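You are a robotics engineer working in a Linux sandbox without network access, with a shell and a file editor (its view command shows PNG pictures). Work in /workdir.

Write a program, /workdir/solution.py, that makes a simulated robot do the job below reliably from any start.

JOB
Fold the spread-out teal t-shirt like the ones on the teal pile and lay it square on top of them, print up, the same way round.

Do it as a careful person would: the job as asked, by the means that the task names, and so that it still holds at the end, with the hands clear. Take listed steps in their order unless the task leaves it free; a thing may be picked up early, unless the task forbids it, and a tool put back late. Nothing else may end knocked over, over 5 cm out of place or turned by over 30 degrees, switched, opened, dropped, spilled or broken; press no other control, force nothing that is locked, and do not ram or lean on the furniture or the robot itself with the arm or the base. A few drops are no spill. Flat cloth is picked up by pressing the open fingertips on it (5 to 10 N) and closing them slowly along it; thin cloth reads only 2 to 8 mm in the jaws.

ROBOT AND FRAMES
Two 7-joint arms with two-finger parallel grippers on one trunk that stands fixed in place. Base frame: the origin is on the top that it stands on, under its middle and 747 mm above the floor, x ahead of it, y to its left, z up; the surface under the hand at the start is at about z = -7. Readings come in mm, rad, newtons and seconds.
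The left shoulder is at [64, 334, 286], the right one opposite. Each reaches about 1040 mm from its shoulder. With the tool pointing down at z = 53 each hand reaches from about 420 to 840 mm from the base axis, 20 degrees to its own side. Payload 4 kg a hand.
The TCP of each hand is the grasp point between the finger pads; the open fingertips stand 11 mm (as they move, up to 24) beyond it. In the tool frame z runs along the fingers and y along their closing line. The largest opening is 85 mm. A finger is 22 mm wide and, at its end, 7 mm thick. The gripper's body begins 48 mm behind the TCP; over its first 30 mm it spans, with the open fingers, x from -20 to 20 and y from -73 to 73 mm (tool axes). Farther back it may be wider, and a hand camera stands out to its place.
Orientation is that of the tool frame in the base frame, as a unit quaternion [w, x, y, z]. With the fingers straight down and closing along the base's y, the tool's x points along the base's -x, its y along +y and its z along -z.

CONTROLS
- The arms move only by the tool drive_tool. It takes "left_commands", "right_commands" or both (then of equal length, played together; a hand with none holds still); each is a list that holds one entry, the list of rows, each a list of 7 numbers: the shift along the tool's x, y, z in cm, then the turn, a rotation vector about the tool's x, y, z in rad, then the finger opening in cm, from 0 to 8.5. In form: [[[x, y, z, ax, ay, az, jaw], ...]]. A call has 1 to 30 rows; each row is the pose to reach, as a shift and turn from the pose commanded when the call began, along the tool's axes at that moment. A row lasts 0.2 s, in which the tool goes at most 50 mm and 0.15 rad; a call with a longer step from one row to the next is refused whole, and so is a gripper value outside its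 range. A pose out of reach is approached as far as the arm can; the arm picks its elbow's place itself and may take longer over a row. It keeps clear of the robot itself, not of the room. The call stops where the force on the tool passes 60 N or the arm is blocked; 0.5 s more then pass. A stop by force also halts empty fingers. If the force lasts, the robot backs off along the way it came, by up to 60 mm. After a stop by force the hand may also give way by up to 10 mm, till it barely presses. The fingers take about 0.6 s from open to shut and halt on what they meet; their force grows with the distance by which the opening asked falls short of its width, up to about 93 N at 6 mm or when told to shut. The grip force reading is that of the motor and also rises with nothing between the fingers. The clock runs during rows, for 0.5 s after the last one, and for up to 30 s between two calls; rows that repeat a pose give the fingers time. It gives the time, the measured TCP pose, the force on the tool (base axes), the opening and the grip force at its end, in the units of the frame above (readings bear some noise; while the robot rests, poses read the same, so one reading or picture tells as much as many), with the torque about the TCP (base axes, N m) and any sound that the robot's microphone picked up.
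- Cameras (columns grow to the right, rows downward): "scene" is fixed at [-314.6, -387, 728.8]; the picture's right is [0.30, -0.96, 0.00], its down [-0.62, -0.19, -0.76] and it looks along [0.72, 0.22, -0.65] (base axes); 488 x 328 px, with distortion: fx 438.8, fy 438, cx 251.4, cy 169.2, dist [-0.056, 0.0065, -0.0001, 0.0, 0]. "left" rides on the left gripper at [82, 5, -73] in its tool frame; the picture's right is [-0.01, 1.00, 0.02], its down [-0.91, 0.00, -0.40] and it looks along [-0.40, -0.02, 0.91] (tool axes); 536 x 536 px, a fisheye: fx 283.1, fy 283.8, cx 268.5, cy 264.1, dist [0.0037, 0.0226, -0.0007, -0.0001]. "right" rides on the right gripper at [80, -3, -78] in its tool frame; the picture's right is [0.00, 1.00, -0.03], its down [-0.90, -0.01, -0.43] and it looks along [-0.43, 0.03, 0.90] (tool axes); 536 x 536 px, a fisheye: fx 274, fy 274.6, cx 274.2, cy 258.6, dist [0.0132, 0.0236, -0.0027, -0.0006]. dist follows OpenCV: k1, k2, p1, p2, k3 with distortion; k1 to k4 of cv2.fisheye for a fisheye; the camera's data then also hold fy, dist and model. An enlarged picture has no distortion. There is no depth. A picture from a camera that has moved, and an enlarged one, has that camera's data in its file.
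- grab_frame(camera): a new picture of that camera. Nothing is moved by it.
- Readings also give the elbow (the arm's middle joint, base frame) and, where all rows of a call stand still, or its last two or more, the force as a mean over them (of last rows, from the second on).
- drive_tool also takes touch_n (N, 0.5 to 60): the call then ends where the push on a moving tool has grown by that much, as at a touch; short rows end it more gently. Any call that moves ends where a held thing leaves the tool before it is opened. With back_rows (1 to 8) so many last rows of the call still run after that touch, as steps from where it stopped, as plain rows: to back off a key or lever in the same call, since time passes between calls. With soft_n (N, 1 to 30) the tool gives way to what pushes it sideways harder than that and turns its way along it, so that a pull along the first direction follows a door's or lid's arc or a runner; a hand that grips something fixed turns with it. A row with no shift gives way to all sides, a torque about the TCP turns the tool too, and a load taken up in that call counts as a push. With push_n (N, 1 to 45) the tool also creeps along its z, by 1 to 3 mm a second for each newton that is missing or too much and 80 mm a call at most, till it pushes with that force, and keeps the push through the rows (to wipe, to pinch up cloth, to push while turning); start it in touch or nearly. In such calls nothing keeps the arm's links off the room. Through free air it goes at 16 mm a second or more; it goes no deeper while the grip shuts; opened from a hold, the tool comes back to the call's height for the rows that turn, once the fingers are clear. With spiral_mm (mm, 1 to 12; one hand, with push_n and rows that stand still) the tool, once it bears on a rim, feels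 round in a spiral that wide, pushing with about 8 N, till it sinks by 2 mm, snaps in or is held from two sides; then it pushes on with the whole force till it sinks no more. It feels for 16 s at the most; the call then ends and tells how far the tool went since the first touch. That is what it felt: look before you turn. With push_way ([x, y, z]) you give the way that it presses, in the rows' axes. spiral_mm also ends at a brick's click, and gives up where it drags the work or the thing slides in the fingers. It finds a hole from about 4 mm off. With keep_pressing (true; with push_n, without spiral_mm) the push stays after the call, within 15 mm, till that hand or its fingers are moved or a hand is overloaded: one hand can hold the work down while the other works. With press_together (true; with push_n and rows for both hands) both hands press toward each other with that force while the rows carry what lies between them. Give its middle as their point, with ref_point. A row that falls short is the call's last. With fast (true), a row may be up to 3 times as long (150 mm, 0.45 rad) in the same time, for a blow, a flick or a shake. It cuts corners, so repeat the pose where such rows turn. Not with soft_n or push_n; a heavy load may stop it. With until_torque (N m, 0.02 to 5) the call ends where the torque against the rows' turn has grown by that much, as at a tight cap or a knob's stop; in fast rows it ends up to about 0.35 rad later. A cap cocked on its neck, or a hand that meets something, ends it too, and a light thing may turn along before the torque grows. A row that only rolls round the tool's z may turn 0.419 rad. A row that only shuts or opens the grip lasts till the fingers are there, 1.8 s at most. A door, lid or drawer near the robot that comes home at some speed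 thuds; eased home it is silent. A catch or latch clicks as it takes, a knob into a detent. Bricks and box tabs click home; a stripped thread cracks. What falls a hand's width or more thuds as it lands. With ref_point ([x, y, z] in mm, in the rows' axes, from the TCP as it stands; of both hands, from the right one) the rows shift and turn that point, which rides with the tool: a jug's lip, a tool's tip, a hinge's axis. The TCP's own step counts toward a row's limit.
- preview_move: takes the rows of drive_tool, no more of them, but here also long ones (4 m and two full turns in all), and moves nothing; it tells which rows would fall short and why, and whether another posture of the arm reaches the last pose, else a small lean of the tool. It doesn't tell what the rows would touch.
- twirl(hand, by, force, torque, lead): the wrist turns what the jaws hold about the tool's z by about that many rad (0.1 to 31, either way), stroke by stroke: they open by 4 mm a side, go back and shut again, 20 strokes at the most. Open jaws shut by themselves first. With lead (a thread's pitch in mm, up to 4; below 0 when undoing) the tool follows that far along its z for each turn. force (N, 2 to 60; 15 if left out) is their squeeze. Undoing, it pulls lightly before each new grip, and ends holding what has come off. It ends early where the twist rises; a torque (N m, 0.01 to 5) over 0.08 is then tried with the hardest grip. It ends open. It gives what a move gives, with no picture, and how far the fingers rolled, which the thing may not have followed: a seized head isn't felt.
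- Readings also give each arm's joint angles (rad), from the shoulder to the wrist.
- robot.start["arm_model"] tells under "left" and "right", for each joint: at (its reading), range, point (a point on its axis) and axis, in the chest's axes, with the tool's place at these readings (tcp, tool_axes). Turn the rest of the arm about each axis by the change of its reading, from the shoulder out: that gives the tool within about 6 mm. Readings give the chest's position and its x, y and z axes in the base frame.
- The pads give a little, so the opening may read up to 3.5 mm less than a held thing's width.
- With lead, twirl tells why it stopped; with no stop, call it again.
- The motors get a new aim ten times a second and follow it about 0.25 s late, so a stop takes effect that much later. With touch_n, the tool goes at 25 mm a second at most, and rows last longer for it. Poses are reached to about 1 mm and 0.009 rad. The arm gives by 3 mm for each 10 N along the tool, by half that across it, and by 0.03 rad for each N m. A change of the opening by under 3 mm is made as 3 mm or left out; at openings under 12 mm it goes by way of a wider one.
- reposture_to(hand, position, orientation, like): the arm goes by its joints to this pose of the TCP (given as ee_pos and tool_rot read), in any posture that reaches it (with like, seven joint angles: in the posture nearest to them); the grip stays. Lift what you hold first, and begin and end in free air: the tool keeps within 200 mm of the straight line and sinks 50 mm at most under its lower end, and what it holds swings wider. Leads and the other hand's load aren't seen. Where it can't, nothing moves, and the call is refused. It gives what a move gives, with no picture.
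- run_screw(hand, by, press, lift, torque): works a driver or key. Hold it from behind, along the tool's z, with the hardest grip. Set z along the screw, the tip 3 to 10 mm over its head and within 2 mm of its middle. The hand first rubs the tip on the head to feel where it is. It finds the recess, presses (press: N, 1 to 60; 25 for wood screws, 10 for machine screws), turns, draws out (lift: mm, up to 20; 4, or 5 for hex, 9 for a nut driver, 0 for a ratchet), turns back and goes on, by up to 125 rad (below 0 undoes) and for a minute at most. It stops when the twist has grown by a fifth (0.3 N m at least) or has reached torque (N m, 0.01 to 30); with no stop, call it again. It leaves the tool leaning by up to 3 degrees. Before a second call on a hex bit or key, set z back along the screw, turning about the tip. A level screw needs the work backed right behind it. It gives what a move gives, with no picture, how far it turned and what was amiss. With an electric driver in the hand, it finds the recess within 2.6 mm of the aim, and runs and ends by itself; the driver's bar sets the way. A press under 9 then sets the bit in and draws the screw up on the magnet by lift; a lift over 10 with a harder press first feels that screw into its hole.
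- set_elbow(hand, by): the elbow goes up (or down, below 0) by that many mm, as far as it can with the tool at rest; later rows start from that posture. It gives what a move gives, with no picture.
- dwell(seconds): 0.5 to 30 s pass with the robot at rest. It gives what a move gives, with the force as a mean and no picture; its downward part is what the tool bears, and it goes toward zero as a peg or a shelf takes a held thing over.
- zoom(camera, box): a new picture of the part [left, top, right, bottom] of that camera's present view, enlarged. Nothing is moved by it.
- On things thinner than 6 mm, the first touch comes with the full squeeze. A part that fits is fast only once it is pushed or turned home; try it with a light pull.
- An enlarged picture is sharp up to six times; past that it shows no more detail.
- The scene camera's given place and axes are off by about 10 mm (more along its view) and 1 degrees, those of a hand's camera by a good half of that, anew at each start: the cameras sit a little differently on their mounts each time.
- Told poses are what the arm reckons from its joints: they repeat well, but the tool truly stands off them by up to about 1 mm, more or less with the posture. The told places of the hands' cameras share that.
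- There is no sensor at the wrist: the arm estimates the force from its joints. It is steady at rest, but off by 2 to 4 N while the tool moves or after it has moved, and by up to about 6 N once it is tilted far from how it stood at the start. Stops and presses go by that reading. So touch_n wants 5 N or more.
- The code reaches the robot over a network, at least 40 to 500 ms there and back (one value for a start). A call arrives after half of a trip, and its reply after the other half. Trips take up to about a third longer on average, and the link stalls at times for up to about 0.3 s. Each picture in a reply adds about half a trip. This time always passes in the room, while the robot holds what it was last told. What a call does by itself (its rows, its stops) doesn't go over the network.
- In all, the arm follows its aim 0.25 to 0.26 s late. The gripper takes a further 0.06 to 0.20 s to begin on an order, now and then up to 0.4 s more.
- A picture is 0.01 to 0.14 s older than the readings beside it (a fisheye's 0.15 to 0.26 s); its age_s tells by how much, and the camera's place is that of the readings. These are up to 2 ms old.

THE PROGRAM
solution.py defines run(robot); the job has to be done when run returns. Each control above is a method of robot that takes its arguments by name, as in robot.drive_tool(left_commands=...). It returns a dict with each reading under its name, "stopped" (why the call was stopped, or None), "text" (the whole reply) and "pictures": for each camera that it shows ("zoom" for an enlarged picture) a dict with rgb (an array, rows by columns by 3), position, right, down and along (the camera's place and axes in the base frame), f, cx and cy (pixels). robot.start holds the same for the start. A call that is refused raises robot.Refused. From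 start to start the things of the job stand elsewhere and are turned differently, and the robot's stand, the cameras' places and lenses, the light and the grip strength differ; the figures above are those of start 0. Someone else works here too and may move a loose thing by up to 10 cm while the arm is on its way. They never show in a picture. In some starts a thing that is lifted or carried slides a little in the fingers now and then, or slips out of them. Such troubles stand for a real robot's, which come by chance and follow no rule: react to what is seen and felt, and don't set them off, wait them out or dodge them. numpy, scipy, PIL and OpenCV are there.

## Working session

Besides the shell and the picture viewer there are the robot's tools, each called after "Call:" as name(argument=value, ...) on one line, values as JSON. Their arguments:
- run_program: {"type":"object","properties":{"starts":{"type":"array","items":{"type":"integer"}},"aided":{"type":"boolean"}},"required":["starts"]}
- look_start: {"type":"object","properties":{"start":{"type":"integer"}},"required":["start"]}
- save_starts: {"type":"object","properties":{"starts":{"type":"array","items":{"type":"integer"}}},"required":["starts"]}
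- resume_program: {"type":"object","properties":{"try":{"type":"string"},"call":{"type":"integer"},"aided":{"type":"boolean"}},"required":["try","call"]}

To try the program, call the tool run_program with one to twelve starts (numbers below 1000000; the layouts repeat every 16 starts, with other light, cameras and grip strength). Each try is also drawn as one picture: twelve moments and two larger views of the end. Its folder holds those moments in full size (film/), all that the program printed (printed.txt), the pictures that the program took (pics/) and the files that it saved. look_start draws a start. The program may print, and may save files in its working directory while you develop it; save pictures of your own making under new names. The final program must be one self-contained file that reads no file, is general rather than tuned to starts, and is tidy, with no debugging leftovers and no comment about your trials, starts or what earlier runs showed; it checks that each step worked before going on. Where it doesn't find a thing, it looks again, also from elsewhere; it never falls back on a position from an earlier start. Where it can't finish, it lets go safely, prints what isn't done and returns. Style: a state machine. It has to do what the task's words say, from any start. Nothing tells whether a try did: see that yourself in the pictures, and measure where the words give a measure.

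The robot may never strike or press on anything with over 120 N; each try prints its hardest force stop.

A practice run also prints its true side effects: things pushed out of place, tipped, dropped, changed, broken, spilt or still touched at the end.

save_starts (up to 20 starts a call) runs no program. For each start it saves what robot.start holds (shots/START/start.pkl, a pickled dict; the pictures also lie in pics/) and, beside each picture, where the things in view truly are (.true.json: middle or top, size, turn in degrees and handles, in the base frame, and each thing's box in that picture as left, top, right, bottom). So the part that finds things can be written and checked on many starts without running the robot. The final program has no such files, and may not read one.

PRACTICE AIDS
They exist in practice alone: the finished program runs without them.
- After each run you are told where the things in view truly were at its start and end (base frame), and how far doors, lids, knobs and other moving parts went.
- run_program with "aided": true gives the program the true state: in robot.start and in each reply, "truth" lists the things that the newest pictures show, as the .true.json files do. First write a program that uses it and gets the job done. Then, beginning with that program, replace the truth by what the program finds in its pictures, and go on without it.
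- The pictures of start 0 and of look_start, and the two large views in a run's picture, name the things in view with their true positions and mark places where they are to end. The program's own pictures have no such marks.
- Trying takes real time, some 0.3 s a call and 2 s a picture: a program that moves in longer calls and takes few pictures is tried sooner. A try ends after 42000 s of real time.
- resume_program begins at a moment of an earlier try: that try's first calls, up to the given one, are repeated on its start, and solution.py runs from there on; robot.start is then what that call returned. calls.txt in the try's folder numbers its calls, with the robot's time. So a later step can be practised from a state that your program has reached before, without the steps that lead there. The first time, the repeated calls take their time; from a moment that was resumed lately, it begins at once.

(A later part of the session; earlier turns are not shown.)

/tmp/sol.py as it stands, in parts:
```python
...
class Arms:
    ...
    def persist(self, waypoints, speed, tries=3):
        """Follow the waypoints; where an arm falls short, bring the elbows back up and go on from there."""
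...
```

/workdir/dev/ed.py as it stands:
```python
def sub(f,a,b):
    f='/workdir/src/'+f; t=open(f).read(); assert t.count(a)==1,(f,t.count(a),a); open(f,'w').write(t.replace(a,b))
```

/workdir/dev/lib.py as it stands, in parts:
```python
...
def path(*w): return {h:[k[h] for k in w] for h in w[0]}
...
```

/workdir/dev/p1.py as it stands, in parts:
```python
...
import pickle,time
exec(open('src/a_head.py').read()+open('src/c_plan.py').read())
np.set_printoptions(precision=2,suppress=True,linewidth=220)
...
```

```bash
cd /workdir && diff dev/final_v2.py dev/final_v4.py; echo ======; diff dev/final_v2.py dev/final_v3.py
```

```text
22a23
> from scipy.stats import siegelslopes
35a37
> STACK_SKEW = 0.018      # the hands stand this far off square to the strip, for its halves to hang in line
37c39
< PAT_HEIGHT = 16.0       # of the fingertips over the pile, patting the shirt on it
---
> PAT_HEIGHT = 19.0       # of the fingertips over the pile, patting the shirt on it
40,41c42,43
< FIRST_FOLD_INSETS = np.array([12.0, 9.0])
< SECOND_FOLD_INSETS = np.array([18.0, 9.0])
---
> FIRST_FOLD_INSETS = np.array([14.0, 11.0])
> SECOND_FOLD_INSETS = np.array([21.0, 12.0])
349,354c351,354
<         use = abs(across) < 52 * self.scale[1]
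<         for side in (1, -1):
<             if self.lies_open(side):
<                 use |= side * across > 0
<         hem = self.patch.outline[use & (along < along.min() + 25) & (abs(across) < 120)][::3]
<         rest = self.patch.outline[use & (along > along.min() + 25)][::3]
---
>         low, high = along < along.min() + 25, along > along.max() - 30
>         flat = np.where(across > 0, self.lies_open(1), self.lies_open(-1))
>         hem = self.patch.outline[low & (abs(across) < np.where(flat, 120, 42))][::3]
>         rest = self.patch.outline[(flat & ~low) | (high & (abs(across) < 52 * self.scale[1]))][::3]
645c645,646
<                (-0.45 * flap, 0.5 * flap, 0.1), (-14, 24, 0.2), (drag, 13, 0.2), (drag + 10, HOVER, 0.1)]
---
>                (-0.62 * flap, 0.83 * flap, 0.1), (-0.32 * flap, 0.48 * flap, 0.15),
>                (-14, 24, 0.2), (drag, 13, 0.2), (drag + 10, HOVER, 0.1)]
1097a1099
>         # The hands rest at each station, so that the sleeve settles instead of swinging back out.
1099c1101
<         for part, speed in ((path[2:4], 140), (path[4:-1], 120)):
---
>         for station in path[2:-1]:
1101c1103
<                 self.arms.persist(part, speed)
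---
>                 self.arms.persist(station[None], 120)
1108a1111
>         slope, offset = siegelslopes((left - right) / 2, shirt.stations)
1110c1113
<         strip = Frame(shirt.frame.to_base([middle, np.mean(left - right) / 2]), shirt.frame.heading)
---
>         strip = Frame(shirt.frame.to_base([middle, offset + slope * middle]), shirt.frame.heading + slope + STACK_SKEW)
1114c1117
<         target = Frame(pile.frame.to_base([pile.size[0] / 2 + 4 - length, -3 * self.first_side]), pile.frame.heading)
---
>         target = Frame(pile.frame.to_base([pile.size[0] / 2 + 4 - length, -2 * self.first_side]), pile.frame.heading)
======
37c37
< PAT_HEIGHT = 16.0       # of the fingertips over the pile, patting the shirt on it
---
> PAT_HEIGHT = 19.0       # of the fingertips over the pile, patting the shirt on it
1114c1114
<         target = Frame(pile.frame.to_base([pile.size[0] / 2 + 4 - length, -3 * self.first_side]), pile.frame.heading)
---
>         target = Frame(pile.frame.to_base([pile.size[0] / 2 + 4 - length, -2 * self.first_side]), pile.frame.heading)
```

```bash
cd /workdir && sed -n 300,720p solution.py
```

```text
        wrong = steep & ((outer & self.teal) | (inner & self.warm & bright))
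        return wrong.sum() * self.step ** 2 > 500


def calibrate(sightings, height):
    """The camera's mounting error and the cloth's height, from several views of the flat shirt."""
    rays = [view.rays(patch.outline[::6]) for view, patch in sightings]
    flame = sightings[0][1].flame
    spread = np.r_[[5.0] * 3, [0.008] * 3, 8.0, 200.0, 200.0, 1.0, 0.2, 0.2]

    def residuals(guess):
        values = guess * spread
        frame = Frame(flame.origin + values[7:9], flame.heading + values[9])
        misses = [4 * guess]
        for (view, _), own in zip(sightings, rays):
            place, axes = camera_frame(view.picture, values[:6])
            ways = own @ axes
            points = place[:2] + ways[:, :2] * (height + values[6] - place[2]) / ways[:, 2:]
            misses.append(signed_distance(frame.to_local(points) / (1 + values[10:]) + [FLAME_S, 0], SHIRT))
        return np.concatenate(misses)

    fit = least_squares(residuals, np.zeros(len(spread)), loss="soft_l1", f_scale=3.0, max_nfev=25)
    values = fit.x * spread
    misfit = max(np.percentile(abs(fit.fun[len(spread):]), 75), abs(fit.x[:7]).max())
    return values[:6], height + values[6], 1 + values[10:], misfit


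class Shirt:
    """How the shirt lies: its frame (at the middle of the hem) and how far it reaches to each side."""

    STATIONS = np.arange(20.0, 321.0, 20.0)

    def __init__(self, patch, scale):
        self.patch, self.scale = patch, scale
        self.stations = self.STATIONS * scale[0]
        self.frame = self.frame_from_flame(np.zeros(3))
        for _ in range(3):
            self.align()
        along, across = self.frame.to_local(patch.outline).T
        middle = along[abs(across) < 50]
        self.collar = along.max()
        self.hem = np.median(middle[middle < middle.min() + 60])

    def frame_from_flame(self, correction):
        """The frame that the print gives, with a correction in s, t and heading."""
        flame = Frame(self.patch.flame.origin, self.patch.flame.heading + correction[2])
        return Frame(flame.to_base(correction[:2] - [FLAME_S * self.scale[0], 0]), flame.heading)

    def align(self):
        """Fit the frame to the print, the collar, the hem and any side that lies open."""
        along, across = self.frame.to_local(self.patch.outline).T
        low, high = along < along.min() + 25, along > along.max() - 30
        flat = np.where(across > 0, self.lies_open(1), self.lies_open(-1))
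        hem = self.patch.outline[low & (abs(across) < np.where(flat, 120, 42))][::3]
        rest = self.patch.outline[(flat & ~low) | (high & (abs(across) < 52 * self.scale[1]))][::3]

        def residuals(correction):
            frame = self.frame_from_flame(correction)
            level = frame.to_local(hem)[:, 0]
            return np.r_[signed_distance(frame.to_local(rest), SHIRT * self.scale),
                         0.5 * (level - level.sum() / max(len(level), 1)), np.full(15, correction[1])]

        limits = np.array([30.0, 15.0, 0.25])
        fit = least_squares(residuals, np.zeros(3), bounds=(-limits, limits), x_scale=limits,
                            loss="soft_l1", f_scale=3.0, max_nfev=15)
        self.frame = self.frame_from_flame(fit.x)

    def reach(self, side):
        """The cloth's extent from the centre line at each station."""
        along, across = self.frame.to_local(self.patch.outline).T
        return np.array([(side * across[abs(along - s) < 5]).max(initial=0) for s in self.stations])

    def sides_beyond(self, width):
        """The sides that make the shirt too wide for a pile of this width."""
        if (self.reach(1) + self.reach(-1)).max() < width + 10:
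            return []
        return [side for side in (1, -1) if self.reach(side).max() > width / 2 + MAX_STICK_OUT]

    def lies_open(self, side):
        reach = self.reach(side) / self.scale[1]
        return np.median(reach[:8]) > 110 and reach.max() > 185


@dataclass
class Pile:
    frame: Frame            # at its middle, heading for the collar
    size: np.ndarray        # length and width
    outline: np.ndarray     # in its own frame
    flame: Frame            # in its own frame
    top: float

    @property
    def surroundings(self):
        return self.frame.to_base(1.6 * self.outline)

    def frame_with(self, flame, with_turn):
        """Its frame, going by where its flame is seen."""
        turn = wrap(flame.heading - self.flame.heading - self.frame.heading) if with_turn else 0.0
        frame = Frame(flame.origin, self.frame.heading + turn)
        return Frame(frame.to_base(-self.flame.origin), frame.heading)


def measure_pile(patch, flame, top):
    """Square a frame to a pile's print and the two sides of its outline."""
    frame = Frame(patch.middle, flame.heading)
    along, across = frame.to_local(patch.outline).T
    sides = [(abs(along) < 0.6 * along.max()) & (k * across > 0) for k in (1, -1)]
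    frame.heading += 0.4 * np.mean([np.polyfit(along[side], across[side], 1)[0] for side in sides])
    low, high = np.percentile(frame.to_local(patch.outline), [1, 99], axis=0)
    frame.origin = frame.to_base((low + high) / 2)
    flame = Frame(frame.to_local(flame.origin), flame.heading - frame.heading)
    return Pile(frame, high - low, frame.to_local(patch.outline), flame, top)


def crossing(views, points):
    """The place nearest to the views' lines of sight through points of their planes."""
    across = []
    for view, point in zip(views, points):
        way = np.r_[point, view.height] - view.place
        across.append(np.eye(3) - np.outer(way, way) / (way @ way))
    return np.linalg.solve(sum(across), sum(a @ view.place for a, view in zip(across, views)))


# ---------------------------------------------------------------- reach planning

class ArmModel:
    """One arm, elbow up, as a chain of balls."""

    # Centres in the tool frame and radii: fingers, knuckles, cameras, body and wrist.
    HAND = np.array([(0, 0, 0, 18), (0, 36, -52, 26), (0, -36, -52, 26), (88, 0, -85, 22),
                     (52, 22, -155, 26), (52, -22, -155, 26), (0, 0, -105, 40),
                     (0, 0, -155, 47), (0, 0, -205, 52), (0, 0, -260, 66), (0, 0, -310, 72)], float)
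    FOREARM = np.linspace(0.17, 0.83, 5)
    UPPER_ARM = np.linspace(0.87, 0.0, 8)
    COLUMN = np.linspace(0.8, 0.1, 5)
    RADII = np.r_[HAND[:, 3], 60, [50] * 4, 68, [58] * 8, [60] * 5]

    def __init__(self, description, chest):
        joints = np.array(description["point"]) + chest
        self.shoulder = np.r_[joints[0, :2], joints[1, 2]]
        self.upper = norm(joints[3] - joints[1])
        self.fore = norm(joints[5] - joints[3])
        self.wrist_to_tcp = norm(np.array(description["tcp"]) + chest - joints[5])
        self.sense = np.sign(description["axis"][0][2])
        bent = description["range"][3][1]
        self.nearest = np.sqrt(self.upper ** 2 + self.fore ** 2 + 2 * self.upper * self.fore * np.cos(bent))

    def skeleton(self, poses):
        """TCP, tool axes, wrist and elbow for each pose."""
        tcp, axes = tool_frames(poses)
        wrist = tcp - self.wrist_to_tcp * axes[:, :, 2]
        span = norm(wrist - self.shoulder)[:, None]
        out = (wrist - self.shoulder) / span
        span = np.clip(span, self.upper - self.fore + 1, self.upper + self.fore - 1)
        along = (self.upper ** 2 - self.fore ** 2 + span ** 2) / (2 * span)
        rise = UP - out * out[:, 2:]
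        elbow = self.shoulder + along * out + np.sqrt(self.upper ** 2 - along ** 2) * rise / norm(rise)[:, None]
        return tcp, axes, wrist, elbow

    def azimuth(self, poses):
        return bearing(self.skeleton(poses)[2] - self.shoulder)

    def joints(self, pose):
        """The joint angles of the elbow-up posture."""
        _, axes, wrist, elbow = (part[0] for part in self.skeleton(pose))
        angles, frame = [], np.eye(3)
        for link in (elbow - self.shoulder, wrist - elbow, axes[:, 2]):
            link = frame.T @ link
            turn, bend = bearing(link), np.arctan2(norm(link[:2]), link[2])
            straight = 0.0 if angles else self.azimuth(pose)[0]
            if abs(wrap(turn - straight)) > np.pi / 2:
                turn, bend = wrap(turn + np.pi), -bend
            frame = frame @ Rotation.from_euler("ZY", [turn, bend]).as_matrix()
            angles += [turn, bend]
        angles = np.array(angles + [bearing(-frame.T @ axes[:, 0])])
        angles[::2] *= self.sense * np.array([1, -1, -1, -1])
        return angles

    def balls_and_strain(self, poses, gap):
        """Ball centres, and by how much (roughly in mm) each pose passes the arm's limits."""
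        tcp, axes, wrist, elbow = self.skeleton(poses)
        balls = np.concatenate([
            tcp[:, None] + self.HAND[:, :3] @ axes.transpose(0, 2, 1),
            wrist[:, None] + self.FOREARM[:, None] * (elbow - wrist)[:, None],
            elbow[:, None],
            self.shoulder + self.UPPER_ARM[:, None] * (elbow - self.shoulder)[:, None],
            np.broadcast_to(self.shoulder * np.c_[np.ones((5, 2)), self.COLUMN], (len(tcp), 5, 3))], axis=1)
        span = norm(wrist - self.shoulder)
        roll = poses[:, 3] - bearing(wrist - self.shoulder)
        bend = np.arccos(np.clip(((wrist - elbow) * axes[:, :, 2]).sum(1) / norm(wrist - elbow), -1, 1))
        own = clearance(balls[:, :9], self.RADII[:9], balls[:, -13:], self.RADII[-13:])
        return balls, excess(np.c_[self.nearest + 7 + gap - span, span - self.upper - self.fore + 3,
                                   100 * (abs(roll) - 2.8), 200 * (bend - 1.95), gap - own])


def clearance(balls, radii, others, other_radii):
    """The smallest gap between two sets of balls."""
    squares = (balls ** 2).sum(2)[:, :, None] + (others ** 2).sum(2)[:, None] - 2 * balls @ others.transpose(0, 2, 1)
    return (np.sqrt(excess(squares)) - radii[:, None] - other_radii).min(axis=(1, 2))


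def beyond(fence, balls, radii):
    """How far each ball reaches out of a convex fence."""
    return (balls[..., :2] @ fence[:, :2].T + fence[:, 2]).max(2) + radii


class Planner:
    """Leans and routes the hands so that both arms reach their poses and stay clear of things."""

    # The camera mast between the arms: centres and radii.
    MAST = np.array([(0, 0, 35, 48), (20, 0, 110, 36), (-60, 0, 115, 45)]
                    + [(25 - 0.23 * z, 0, z, 36) for z in range(170, 800, 60)], float)

    def __init__(self, start):
        chest = np.array(start["chest position"])
        self.arms = [ArmModel(start["arm_model"][hand], chest) for hand in HANDS]
        self.bases = np.array([arm.shoulder[:2] for arm in self.arms])
        self.low_fence = self.high_fence = None

    def work_around(self, points):
        """Keep the arms near these points: down low, off other things, and up high, off the room."""
        bases = np.vstack([self.bases + 45 * unit(angle) for angle in np.arange(8) * np.pi / 4])
        self.low_fence = ConvexHull(points).equations
        self.high_fence = ConvexHull(np.vstack([points, bases, bases - [200, 0]])).equations

    def unwound(self, pairs):
        """A path with whole turns taken off its headings, so that it begins within the wrists' range."""
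        pairs = np.array(pairs, float)
        for k, arm in enumerate(self.arms):
            roll = pairs[0, k, 3] - arm.azimuth(pairs[0, k])[0]
            pairs[:, k, 3] += wrap(roll) - roll
        return pairs

    def strain(self, pairs, gap):
        """For pairs of poses (n, 2, 6): the amounts by which they break each limit."""
        parts, chains = [], []
        for arm, poses in zip(self.arms, pairs.transpose(1, 0, 2)):
            balls, own = arm.balls_and_strain(poses, gap)
            outer, radii = balls[:, :17], arm.RADII[:17]
            undersides = outer[..., 2] - radii
            astray = np.minimum(beyond(self.low_fence, outer, radii) - LOW_MARGIN, TALL_THINGS - undersides)
            parts += [own, gap - clearance(outer, radii, self.MAST[None, :, :3], self.MAST[:, 3]),
                      beyond(self.high_fence, outer, radii).max(1) - HIGH_MARGIN, astray.max(1),
                      poses[:, 2] + 15 - undersides[:, 1:].min(1)]
            chains.append(balls)
        parts.append(gap - clearance(chains[0], ArmModel.RADII, chains[1], ArmModel.RADII))
        return excess(np.column_stack(parts))

    def relax(self, pairs, gap, steady=0.0, tilts=(0.0, 0.0)):
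        """Adjust the leans along a path; returns the path and its cost.

        A path of several poses pinches at its second one. There both fingertips
        of a hand stay level, and steady weighs any change of that lean later on.
        The search begins with the hands taking on the given tilts along the way.
        """
        pairs = self.unwound(pairs)
        count = len(pairs)
        wanted = pairs[:, :, 4:].ravel()
        each = np.eye(count)
        rules = [np.eye(4 * count) * 10, np.kron(np.diff(each, axis=0), np.eye(4)) * 12]
        if count > 1:
            rules += [np.kron(each[1], np.diag([0, 600, 0, 600])),
                      np.kron(each[2:-1] - each[1], np.diag([steady, 0, steady, 0]))]
        rules = np.vstack(rules)
        probes = np.zeros((5, 1, 2, 6))
        probes[1:, 0, :, 4:] = 0.01 * np.eye(4).reshape(4, 2, 2)
        change = np.kron(np.clip(np.linspace(-0.4, 2.4, count), 0, 1), [0, tilts[0], 0, tilts[1]])
        best = pairs.copy(), np.inf
        for damping in np.geomspace(300, 30000, 16):
            pairs[:, :, 4:] = (wanted + change).reshape(count, 2, 2)
            strain = self.strain((pairs + probes).reshape(-1, 2, 6), gap).reshape(5, count, -1)
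            cost = np.sqrt(((strain[0] ** 2).sum() + ((rules @ change) ** 2).sum()) / count) + strain[0].max()
            if cost < best[1]:
                best = pairs.copy(), cost
            if cost < 0.1:
                break
            slopes = (strain[1:] - strain[0]).transpose(1, 0, 2) / 0.01
            hessian = rules.T @ rules
            gradient = hessian @ change + np.einsum("nij,nj->ni", slopes, strain[0]).ravel()
            for i, slope in enumerate(slopes):
                hessian[4 * i:4 * i + 4, 4 * i:4 * i + 4] += slope @ slope.T
            change -= np.clip(np.linalg.solve(hessian + damping * np.eye(4 * count), gradient), -0.15, 0.15)
        return best

    def plans(self, sketches, steady):
        """Leaned paths that the arms may be able to follow, the easiest first."""
        def plan(sketch, tilts, level):
            return *self.relax(sketch, WORK_GAPS[level], steady, tilts), sketch, tilts, level

        queue = []
        for tilts, sketch in product(product((0.0, 0.5, -0.5), repeat=2), sketches):
            entry = plan(sketch, tilts, 0)
            if all(abs(entry[0] - other[0]).max() > 0.2 or entry[1] < other[1] - 3 for other in queue):
                queue.append(entry)
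        for _ in range(MAX_PLANS):
            queue = sorted((entry for entry in queue if entry[1] < 45), key=lambda entry: entry[1])
            if not queue:
                return
            path, _, sketch, tilts, level = queue.pop(0)
            yield path
            if level + 1 < len(WORK_GAPS):
                queue.append(plan(sketch, tilts, level + 1))

    def to_polar(self, pairs):
        """Poses with the distance and the direction from each hand's own base in place of x and y."""
        out = pairs[..., :2] - self.bases
        return np.concatenate([norm(out)[..., None], bearing(out)[..., None], pairs[..., 2:]], axis=-1)

    def from_polar(self, pairs):
        out = pairs[..., :1] * np.stack([np.cos(pairs[..., 1]), np.sin(pairs[..., 1])], axis=-1)
        return np.concatenate([self.bases + out, pairs[..., 2:]], axis=-1)

    def route(self, start, goal):
        """Waypoints through free air, by two corners at which each hand may draw back toward its base."""
        ends = self.to_polar(np.array([start, goal]))
        homes = ends * [0, 0, 0, 1, 0, 0] + [[220, -0.3, 330, -0.3, 0, 0], [220, 0.3, 330, 0.3, 0, 0]]
        homes[..., 3] -= ends[..., 1]
        shares = np.array(list(product((0.15, 0.55, 1.0), repeat=4))).reshape(-1, 2, 2, 1)
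        corners = np.concatenate([[np.linspace(*ends, 4)[1:3]], ends + shares * (homes - ends)])
        blend = excess(1 - abs(np.linspace(0, 3, 19)[:, None] - np.arange(4)))
        floor = np.minimum(ends[..., 2].min(0), 130)
        dice = np.random.default_rng(0)
        for scale in np.geomspace(1.5, 0.3, 10):
            paths = self.from_polar(np.einsum("sk,kij->sij", blend[:, ::3], ends)
                                    + np.einsum("sk,nkij->nsij", blend[:, 1:3], corners))
            strain = self.strain(paths.reshape(-1, 2, 6), ROUTE_GAP).reshape(len(paths), len(blend), -1)
            strain = excess(strain - strain[:, [0, -1]].max(1, keepdims=True) * blend[:, ::3].sum(1)[:, None])
            effort = ((np.diff(paths, axis=1) * [1, 1, 1, 200, 600, 600]) ** 2).sum(axis=(1, 2, 3))
            costs = (strain ** 2).sum(axis=(1, 2)) + (excess(floor - paths[..., 2]) ** 2).sum(axis=(1, 2))
            best = (costs + 0.002 * effort).argmin()
            if costs[best] < 20:
                break
            nudges = dice.normal(size=(60, 2, 2, 6)) * (dice.random((60, 2, 2, 6)) < 0.25)
            nudges[0] = 0
            corners = corners[best] + scale * nudges * [40, 0.12, 40, 0.3, 0.1, 0.1]
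        if strain[best].max() > ROUTE_GAP:
            raise Trouble("there is no clear way for the arms")
        return paths[best, 1:]


def side_fold_path(frame, side, pinches, flap, drag, table, turns):
    """Pinch a side's fold line, lift it inward till the flap hangs, and lay it back down."""
    outward = side * frame.axes[1]
    # Each station: shift outward, height and lean outward.
    profile = [(0, HOVER, 0), (0, 0, 0), (-0.3 * flap, 0.55 * flap, 0), (-0.95 * flap, flap, 0),
               (-0.62 * flap, 0.83 * flap, 0.1), (-0.32 * flap, 0.48 * flap, 0.15),
               (-14, 24, 0.2), (drag, 13, 0.2), (drag + 10, HOVER, 0.1)]
    return np.array([[hand_pose(place + shift * outward, table + z, frame.heading + turn, lean * outward)
                      for place, turn in zip(frame.to_base(pinches), turns)] for shift, z, lean in profile])


OVER_PILE = 9           # the station of a stacking path at which the laying begins


def stacking_path(strip, spread, hang, table, pile, pile_top, bases, turns):
    """Pinch across the strip, lift it, and lay it on the pile from the collar's end back.

    The origins of strip and pile are the middle of the fold, before and after.
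    While the strip hangs, the hands turn its edges inward, so that they don't unroll.
    """
    high = pile_top + hang + 25
    over = pile.to_base([hang + 4, 0])
    # Each station: place, height, share of the way to the pile, and share of the inward turn.
    stations = [(strip.origin, z, 0, tuck) for z, tuck in
                ((table + HOVER, 0), (table, 0), (table + hang / 2, 0.6), (high - 15, 1))]
    for share in np.linspace(0, 1, 7)[1:-1]:
        place = strip.origin + share * (over - strip.origin)
        for base in bases:
            place[0] = max(place[0], base[0] + np.sqrt(excess(200 ** 2 - (place[1] - base[1]) ** 2)))
        stations.append((place, high, share, 1))
    stations.append((over, high, 1, 1))
    for s, z, tuck in ((hang - 2, hang - 6, 1), (122, 126, 0.9), (92, 100, 0.8), (58, 72, 0.5),
                       (25, 45, 0.2), (2, 32, 0), (0, 20, 0), (15, HOVER - 10, 0)):
        stations.append((pile.to_base([s, 0]), pile_top + z, 1, tuck))
    path = []
    for place, z, share, tuck in stations:
        heading = strip.heading + share * wrap(pile.heading - strip.heading) - np.pi / 2
        path.append([hand_pose(place + (spread - 4 * tuck) * outward, z, heading + turn, (0.1 + 0.15 * tuck) * outward)
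                     for outward, turn in zip((-unit(heading), unit(heading)), turns)])


def patting_path(pile, height, parked, turn):
    """Pat a pile's middle and its fold twice over with the right hand, while the left one stays parked."""
    profile = [(spot, z) for spot in 2 * PAT_SPOTS for z in (40, 0, 40)]
    profile[0], profile[-1] = (PAT_SPOTS[0], HOVER), (PAT_SPOTS[-1], HOVER)
    return np.array([[parked, hand_pose(pile.to_base(spot), height + z, pile.heading - np.pi / 2 + turn)]
                     for spot, z in profile])


# ---------------------------------------------------------------- moving

class Arms:
    """Drives both hands together and keeps track of what they were told."""

    def __init__(self, robot):
        self.robot, self.reply = robot, robot.start
        self.planner = Planner(robot.start)
        self.jaws = np.minimum(self.read("gripper_width"), OPEN)
        self.poses = self.measured()

    def read(self, name):
        return np.array([self.reply[f"{hand}_{name}"] for hand in HANDS], float)

    def measured(self):
        """The measured poses, their headings counted the way the wrists are wound."""
        poses = np.array([pose_of(*told) for told in zip(self.read("ee_pos"), self.read("tool_rot"))])
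        for arm, pose, joints in zip(self.planner.arms, poses, self.read("joint angles")):
            wound = arm.azimuth(pose)[0] + arm.sense * (joints[6] + joints[4] * np.cos(joints[5]))
            pose[3] = wound + wrap(pose[3] - wound)
        return poses

    def rows(self, steps, jaws):
        """The arguments of drive_tool for a list of pose pairs."""
        commands = {}
        for k, hand in enumerate(HANDS):
            (origin,), (basis,) = tool_frames(self.poses[k])
            tcp, axes = tool_frames(steps[:, k])
            turns = Rotation.from_matrix(basis.T @ axes).as_rotvec()
            opening = np.full(len(steps), jaws[k] / 10)
            commands[f"{hand}_commands"] = [np.c_[(tcp - origin) @ basis / 10, turns, opening].tolist()]
```

```bash
cd /workdir && sed -n 720,935p solution.py; cat dev/ed.py dev/fresh.py dev/judge.py; ls runs | sed 's/_.*//' | uniq -c | tail -20
```

```text
            commands[f"{hand}_commands"] = [np.c_[(tcp - origin) @ basis / 10, turns, opening].tolist()]
        return commands

    def spaced(self, waypoints, shift, turn):
        """Even steps from the present poses through the waypoints."""
        steps = [self.poses]
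        for goal in np.array(waypoints, float):
            last = steps[-1]
            goal[:, 3] = last[:, 3] + wrap(goal[:, 3] - last[:, 3])
            travel = norm(tool_frames(goal)[0] - tool_frames(last)[0]).max() / shift
            swing = (abs(goal - last)[:, 3] + norm((goal - last)[:, 4:])).max() / turn
            steps += list(np.linspace(last, goal, int(max(travel, swing)) + 2)[1:])
        return np.array(steps[1:])

    def follow(self, waypoints, speed=230.0, jaws=None):
        """Go through the waypoints; raises Trouble where the arms stop short."""
        jaws = self.jaws if jaws is None else np.broadcast_to(np.array(jaws, float), 2)
        steps = self.spaced(waypoints, speed * ROW_TIME, 0.145)
        for first in range(0, len(steps), MAX_ROWS):
            part = steps[first:first + MAX_ROWS]
            self.reply = self.robot.drive_tool(**self.rows(part, jaws))
            self.poses, self.jaws = part[-1], jaws
            measured = self.measured()
            short = "out of reach" in self.reply["text"]
            if self.reply["stopped"] or short or norm((measured - self.poses)[:, :3]).max() > 8:
                self.poses = measured
                if self.reply["stopped"] or norm((measured - part[-1])[:, :3]).max() > 12:
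                    raise Trouble(self.reply["stopped"] or "a pose was out of reach")

    def persist(self, waypoints, speed, tries=3):
        """Follow the waypoints; where an arm falls short, bring the elbows back up and go on from there."""
        try:
            self.follow(waypoints, speed)
        except Trouble:
            if self.reply["stopped"] or tries == 1:
                raise
            self.raise_elbows(5)
            nearest = norm((waypoints - self.poses)[..., :3]).sum(1).argmin()
            self.persist(waypoints[nearest:], speed, tries - 1)

    def can_follow(self, waypoints):
        steps = self.spaced(waypoints, 1000.0, 1.0)
        return "short by" not in self.robot.preview_move(**self.rows(steps, self.jaws))["text"]

    def settle(self):
        self.reply = self.robot.dwell(seconds=0.5)

    def travel(self, goal, jaws=None):
        """Go to a pair of poses through free air, with the elbows up at the end."""
        goal = self.planner.unwound([goal])[0]
        for _ in range(2):
            route = self.planner.route(self.poses, goal)
            try:
                self.follow(route, jaws=jaws)
                break
            except Trouble:
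                self.raise_elbows(5)
        else:
            for k in np.flatnonzero(norm((goal - self.poses) * [1, 1, 1, 100, 300, 300]) > 15):
                self.reposture(k, drawn_back(goal, 30)[k])
            self.follow([goal], jaws=jaws)
        self.raise_elbows(90)

    def reposture(self, k, pose):
        """Have the robot find its own way to one hand's pose, in the elbow-up posture."""
        (tcp,), (axes,) = tool_frames(pose)
        turn = np.roll(Rotation.from_matrix(axes).as_quat(), 1)
        self.reply = self.robot.reposture_to(hand=HANDS[k], position=tcp.tolist(), orientation=turn.tolist(),
                                             like=self.planner.arms[k].joints(pose).tolist())
        self.poses = self.measured()

    def untwist(self):
        """Turn back each upper arm that has wound round against its shoulder while it stood upright."""
        for k in np.flatnonzero(abs(self.read("joint angles")[:, 2]) > 1.3):
            with suppress(self.robot.Refused):
                self.reposture(k, self.poses[k])

    def raise_elbows(self, allowed_swing):
        """Bring back up each elbow that has swung to a side."""
        for k, (hand, arm) in enumerate(zip(HANDS, self.planner.arms)):
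            if norm(arm.skeleton(self.poses[k])[3][0] - self.read("elbow")[k]) > allowed_swing:
                with suppress(self.robot.Refused):
                    self.reply = self.robot.set_elbow(hand=hand, by=150.0)

    def press(self, force):
        """Let the fingertips creep down until they bear on the cloth; returns whether they do."""
        along = tool_frames(self.poses)[1][:, :, 2]
        idle = -(self.read("wrist_force") * along).sum(1)
        push = float(force + np.clip(idle.mean() - 1, -2, 3))
        for _ in range(4):
            self.reply = self.robot.drive_tool(**self.rows(np.array([self.poses] * 7), self.jaws), push_n=push)
            borne = -(self.read("wrist_force") * along).sum(1) - idle
            self.poses = self.poses.copy()
            self.poses[:, :3] = self.measured()[:, :3] + 0.3 * excess(borne)[:, None] * along
            if (borne + idle).min() > push - 2.2:
                return True
        return False

    def shut(self):
        self.follow([self.poses, self.poses], jaws=0.0)

    def holding(self):
        return (self.jaws == 0) & (self.read("gripper_width") > EMPTY_JAWS)

    def let_go(self, clear):
        """Open a little, draw the fingers out of the cloth and go on to the clear poses."""
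        self.follow([self.poses, self.poses, drawn_back(self.poses, 22), clear], speed=160,
                    jaws=np.maximum(self.jaws, RELEASE_JAWS))


# ---------------------------------------------------------------- the job

class State(Enum):
    SEARCH = auto()
    CALIBRATE = auto()
    MEASURE_PILE = auto()
    INSPECT = auto()
    FOLD_SIDE = auto()
    LIFT = auto()
    LAY = auto()
    SMOOTH = auto()
    VERIFY = auto()
    RECOVER = auto()
    GIVE_UP = auto()
    DONE = auto()


class Job:
    def __init__(self, robot):
        self.robot, self.arms = robot, Arms(robot)
        self.planner = self.arms.planner
        self.troubles = (Trouble, robot.Refused, ValueError)
        self.camera_error = np.zeros(6)
        self.cloth_z = 0.0              # height of flat cloth, as seen
        self.table = None               # height of the fingertips on the table, as felt
        self.scale = None               # of the shirt, against SHIRT
        self.view = None                # the latest view from above
        self.shirt_at = self.pile_at = self.shirt = self.pile = None
        self.shirt_confirmed = False    # whether a second look found the shirt unmoved
        self.places = np.zeros((0, 2))
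        self.folds = {1: 0, -1: 0}
        self.open_sides, self.first_side = [1, -1], 0
        self.pleats = []                # the jaws' openings on a pinch of one layer
        self.path = None
        self.on_pile = self.patted = False
        self.setbacks = []

    def run(self):
        steps = {State.SEARCH: self.search, State.CALIBRATE: self.calibrate,
                 State.MEASURE_PILE: self.measure_pile, State.INSPECT: self.inspect,
                 State.FOLD_SIDE: self.fold_side, State.LIFT: self.lift, State.LAY: self.lay,
                 State.SMOOTH: self.smooth, State.VERIFY: self.verify,
                 State.RECOVER: self.recover, State.GIVE_UP: self.give_up}
        state = State.SEARCH
        while state is not State.DONE:
            try:
                state = steps[state]()
            except self.troubles as trouble:
                print(f"{state.name}: {trouble}")
                self.setbacks.append(str(trouble))
                stuck = self.setbacks.count(str(trouble)) >= MAX_REPEATS or len(self.setbacks) >= MAX_SETBACKS
                state = State.GIVE_UP if stuck else State.RECOVER

    def next_look(self):
        """The state that finds out the first thing that is not known."""
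        if self.shirt_at is None or self.pile_at is None:
            return State.SEARCH
        if self.scale is None:
            return State.CALIBRATE
        return State.MEASURE_PILE if self.pile is None else State.INSPECT

    # Looking

    def picture(self, camera):
        return self.robot.grab_frame(camera=camera)["pictures"][camera]

    def snap(self, middle, plane):
        return TopView(self.picture("right"), self.camera_error, middle, plane)

    def look(self, spot, height, rolls=np.linspace(-2.1, 2.1, 7), offset=(0, 0)):
        """Hold the right hand's camera over a spot, with the left hand drawn back, and take a picture."""
        left_base, right_base = self.planner.bases
        # From close by, it is the camera rather than the fingers that should be above the spot.
        back = 10 + 0.4 * (LOOK_HEIGHT - height)
        pairs = []
        for roll, swing, left_roll in product(rolls, np.linspace(-1.2, 1.2, 7), (-1.8, 0.0, 1.8)):
            heading = bearing(spot + offset - right_base) + roll
            pairs.append([hand_pose(left_base + 215 * unit(swing), LOOK_HEIGHT, swing + left_roll),
                          hand_pose(spot + offset - back * unit(heading), self.cloth_z + height, heading)])
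        pairs = np.array(pairs)
        effort = norm((pairs - self.arms.poses)[..., :4] * [1, 1, 0, 150]).sum(1)
        best = (self.planner.strain(pairs, ROUTE_GAP).sum(1) + 0.01 * effort).argmin()
        self.arms.travel(self.planner.relax([pairs[best]], WORK_GAPS[1])[0][0])
        self.arms.settle()
        self.view = self.snap(spot, self.cloth_z + (4 if any(self.folds.values()) else 0))
        return self.view

    def survey_pile(self):
        """Find the pile's height from two views of its print, and its outline from straight above."""
        aside = 130 * unit(bearing(self.shirt_at - self.pile_at))
        views = [self.look(self.pile_at, PILE_LOOK_HEIGHT, offset=offset) for offset in (aside, (0, 0))]
        flames = [view.flame_near(self.pile_at) for view in views]
        if not all(flames):
            raise Trouble("no print shows on the pile")
        flame = crossing(views, [found.origin for found in flames])
        patches = TopView(views[1].picture, self.camera_error, flame, flame[2] - 10, 250.0).patches()
        patches = [patch for patch in patches if patch.whole and norm(patch.middle - flame[:2]) < 90]
        if not patches or not 8 < flame[2] - self.cloth_z < 150:
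            raise Trouble("the two views of the pile don't agree")
        return measure_pile(patches[0], Frame(flame[:2], flames[1].heading), flame[2])

    def fence_in(self, places):
        """Add places to those that the arms may work at."""
        self.places = np.vstack([self.places, places])
        self.planner.work_around(self.places)

def sub(f,a,b):
    f='/workdir/src/'+f; t=open(f).read(); assert t.count(a)==1,(f,t.count(a),a); open(f,'w').write(t.replace(a,b))
import random,glob,re,sys
used={int(re.search(r'start(\d+)',d)[1]) for d in glob.glob('/workdir/runs/*start*')}
random.seed(len(used))
s=[16*random.randrange(100,62000)+int(l) for l in sys.argv[1:]]; assert not used&set(s); print(s)
"""rectify the last top view of a clean run in the true pile frame"""
import sys,re,json,glob,cv2,numpy as np
sys.path.insert(0,'/tmp'); import sol
def pic(f):
    p=json.load(open(f[:-3]+'json')); p['rgb']=cv2.imread(f)[...,::-1]; p['position']=np.array(p['position']); return p
TP={}
for d in glob.glob('runs/02*_start*/log.txt'):
    m=re.search(r'TPILE (\[.*\]) (\S+)',open(d).read())
    if m: TP[int(re.search(r'start(\d+)',d)[1])%16]=sol.Frame(np.array(eval(m[1])[:2]),np.radians(float(m[2])+90))
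cells=[]; W=250
for d in sys.argv[1:]:
    n=int(re.search(r'start(\d+)',d)[1]); F=TP[n%16]
    P=[pic(f) for f in sorted(glob.glob(d+'/pics/*_right.png'))[2:]]
    i=next(i for i,p in enumerate(P) if p['position'][2]<380)
    V=[sol.TopView(p,np.zeros(6),p['position'][:2],0.,450.) for p in P[i-3:i]]
    err,z,sc,_=sol.calibrate([(v,v.shirt()) for v in V],0.)
    def flame(ps):
        V=[sol.TopView(p,err,F.origin,z+40) for p in ps]; fl=[v.flame_near(F.origin) for v in V]
        return sol.crossing(V,[f.origin for f in fl]),fl[1].heading
    f0,h0=flame(P[i:i+2])
    def ext(p,h):
        o=F.to_local(min(sol.TopView(p,err,F.origin,h,250.).patches(),key=lambda q:sol.norm(q.middle-F.origin)).outline); return np.r_[o.min(0),o.max(0)][[0,2,1,3]].round().astype(int).tolist()
    S_=[]
    for p in P[i+2:]:
        if p['position'][2]>400:
            try: S_.append(sol.Shirt(sol.TopView(p,err,p['position'][:2],z+4,420.).shirt(),sc))
            except sol.Trouble: pass
    half=next(s for s in S_ if min(s.reach(1).max(),s.reach(-1).max())<150); fs=1 if half.reach(1).max()<150 else -1
    g=lambda s,k:' '.join(str(int(x)) for x in s.reach(k)[[1,8,14]])
    st=f"first {fs:+d} {g(half,fs)} > {g(S_[-1],fs)} | {g(S_[-1],-fs)}"
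    try:
        f1,h1=flame(P[-2:])
        print(n,'L',n%16,st,'end',ext(P[-1],f0[2]+14),'flame shift',(F.to_local(f1[:2])-F.to_local(f0[:2])).round(),'turn',round(np.degrees(sol.wrap(h1-h0))),'dz',round(f1[2]-f0[2]))
    except Exception as e: print(n,'no measure',repr(e))
    S,T=np.meshgrid(np.arange(125,-125,-.5),np.arange(125,-125,-.5),indexing='ij')
    v=sol.TopView(P[-1],err,F.origin,f0[2]+14); c,r,_=sol.pixels_of(P[-1],v.rays(F.to_base(np.dstack([S,T]))))
    im=cv2.resize(cv2.remap(P[-1]['rgb'],c,r,cv2.INTER_CUBIC)[...,::-1],(W,W),interpolation=cv2.INTER_AREA)
    im=np.clip(im*(120/np.median(im[100:150,70:180,1])),0,255).astype('u1')
    cv2.rectangle(im,(125-82,125-89),(125+81,125+89),(255,0,255),1); cv2.putText(im,str(n),(4,14),0,.5,(0,0,255),2)
    v=sol.TopView(P[-2],err,F.origin,f0[2]+14); c,r,_=sol.pixels_of(P[-2],v.rays(F.to_base(np.dstack([S,T]))))
    im2=cv2.resize(cv2.remap(P[-2]['rgb'],c,r,cv2.INTER_CUBIC)[...,::-1],(W,W),interpolation=cv2.INTER_AREA)
    im2=np.clip(im2*(120/np.median(im2[100:150,70:180,1])),0,255).astype('u1')
    cells.append(np.hstack([im,im2]))
while len(cells)%3: cells.append(0*cells[0])
cv2.imwrite('pics/m.png',np.vstack([np.hstack(cells[i:i+3]) for i in range(0,len(cells),3)]))
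     12 025
      1 026
      1 027
      1 028
     12 029
     12 030
      1 031
     12 032
     12 033
     12 034
      8 035
     12 036
     12 037
      3 038
      8 039
     12 040
     12 041
      6 042
      2 043
     12 044
```

```bash
cd /workdir && cat > /tmp/e.py <<'E'
import sys; sys.path.insert(0,'/workdir/dev')
from ed import sub
sub('a_head.py','np.array([14.0, 11.0])','np.array([12.0, 9.0])')
sub('a_head.py','np.array([21.0, 12.0])','np.array([18.0, 9.0])')
sub('c_plan.py','''               (-0.62 * flap, 0.83 * flap, 0.1), (-0.32 * flap, 0.48 * flap, 0.15),
               (-14, 24, 0.2), (drag''','''               (-0.45 * flap, 0.5 * flap, 0.1), (-14, 24, 0.2), (drag''')
sub('e_job.py','''        # The hands rest at each station, so that the sleeve settles instead of swinging back out.
''','')
sub('e_job.py','''        for station in path[2:-1]:
            with suppress(Trouble):
                self.arms.persist(station[None], 120)''','''        for part, speed in ((path[2:4], 140), (path[4:-1], 120)):
            with suppress(Trouble):
                self.arms.persist(part, speed)''')
E
python3 /tmp/e.py && cat src/[a-e]_*.py > solution.py && cp solution.py /tmp/sol.py && cp solution.py dev/final_v5.py && diff dev/final_v3.py solution.py; python3 -m pyflakes solution.py; md5sum solution.py; python3 dev/fresh.py 0 1 2 3 4 5 6 7 8 9 10 11
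```

```text
22a23
> from scipy.stats import siegelslopes
35a37
> STACK_SKEW = 0.018      # the hands stand this far off square to the strip, for its halves to hang in line
349,354c351,354
<         use = abs(across) < 52 * self.scale[1]
<         for side in (1, -1):
<             if self.lies_open(side):
<                 use |= side * across > 0
<         hem = self.patch.outline[use & (along < along.min() + 25) & (abs(across) < 120)][::3]
<         rest = self.patch.outline[use & (along > along.min() + 25)][::3]
---
>         low, high = along < along.min() + 25, along > along.max() - 30
>         flat = np.where(across > 0, self.lies_open(1), self.lies_open(-1))
>         hem = self.patch.outline[low & (abs(across) < np.where(flat, 120, 42))][::3]
>         rest = self.patch.outline[(flat & ~low) | (high & (abs(across) < 52 * self.scale[1]))][::3]
1108a1109
>         slope, offset = siegelslopes((left - right) / 2, shirt.stations)
1110c1111
<         strip = Frame(shirt.frame.to_base([middle, np.mean(left - right) / 2]), shirt.frame.heading)
---
>         strip = Frame(shirt.frame.to_base([middle, offset + slope * middle]), shirt.frame.heading + slope + STACK_SKEW)
3992b6d77ba56b96ee59192e2527589b  solution.py
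[57904, 725249, 948402, 659747, 216164, 526117, 213910, 434679, 525352, 808873, 642314, 310795]
python3.13: No module named pyflakes
```

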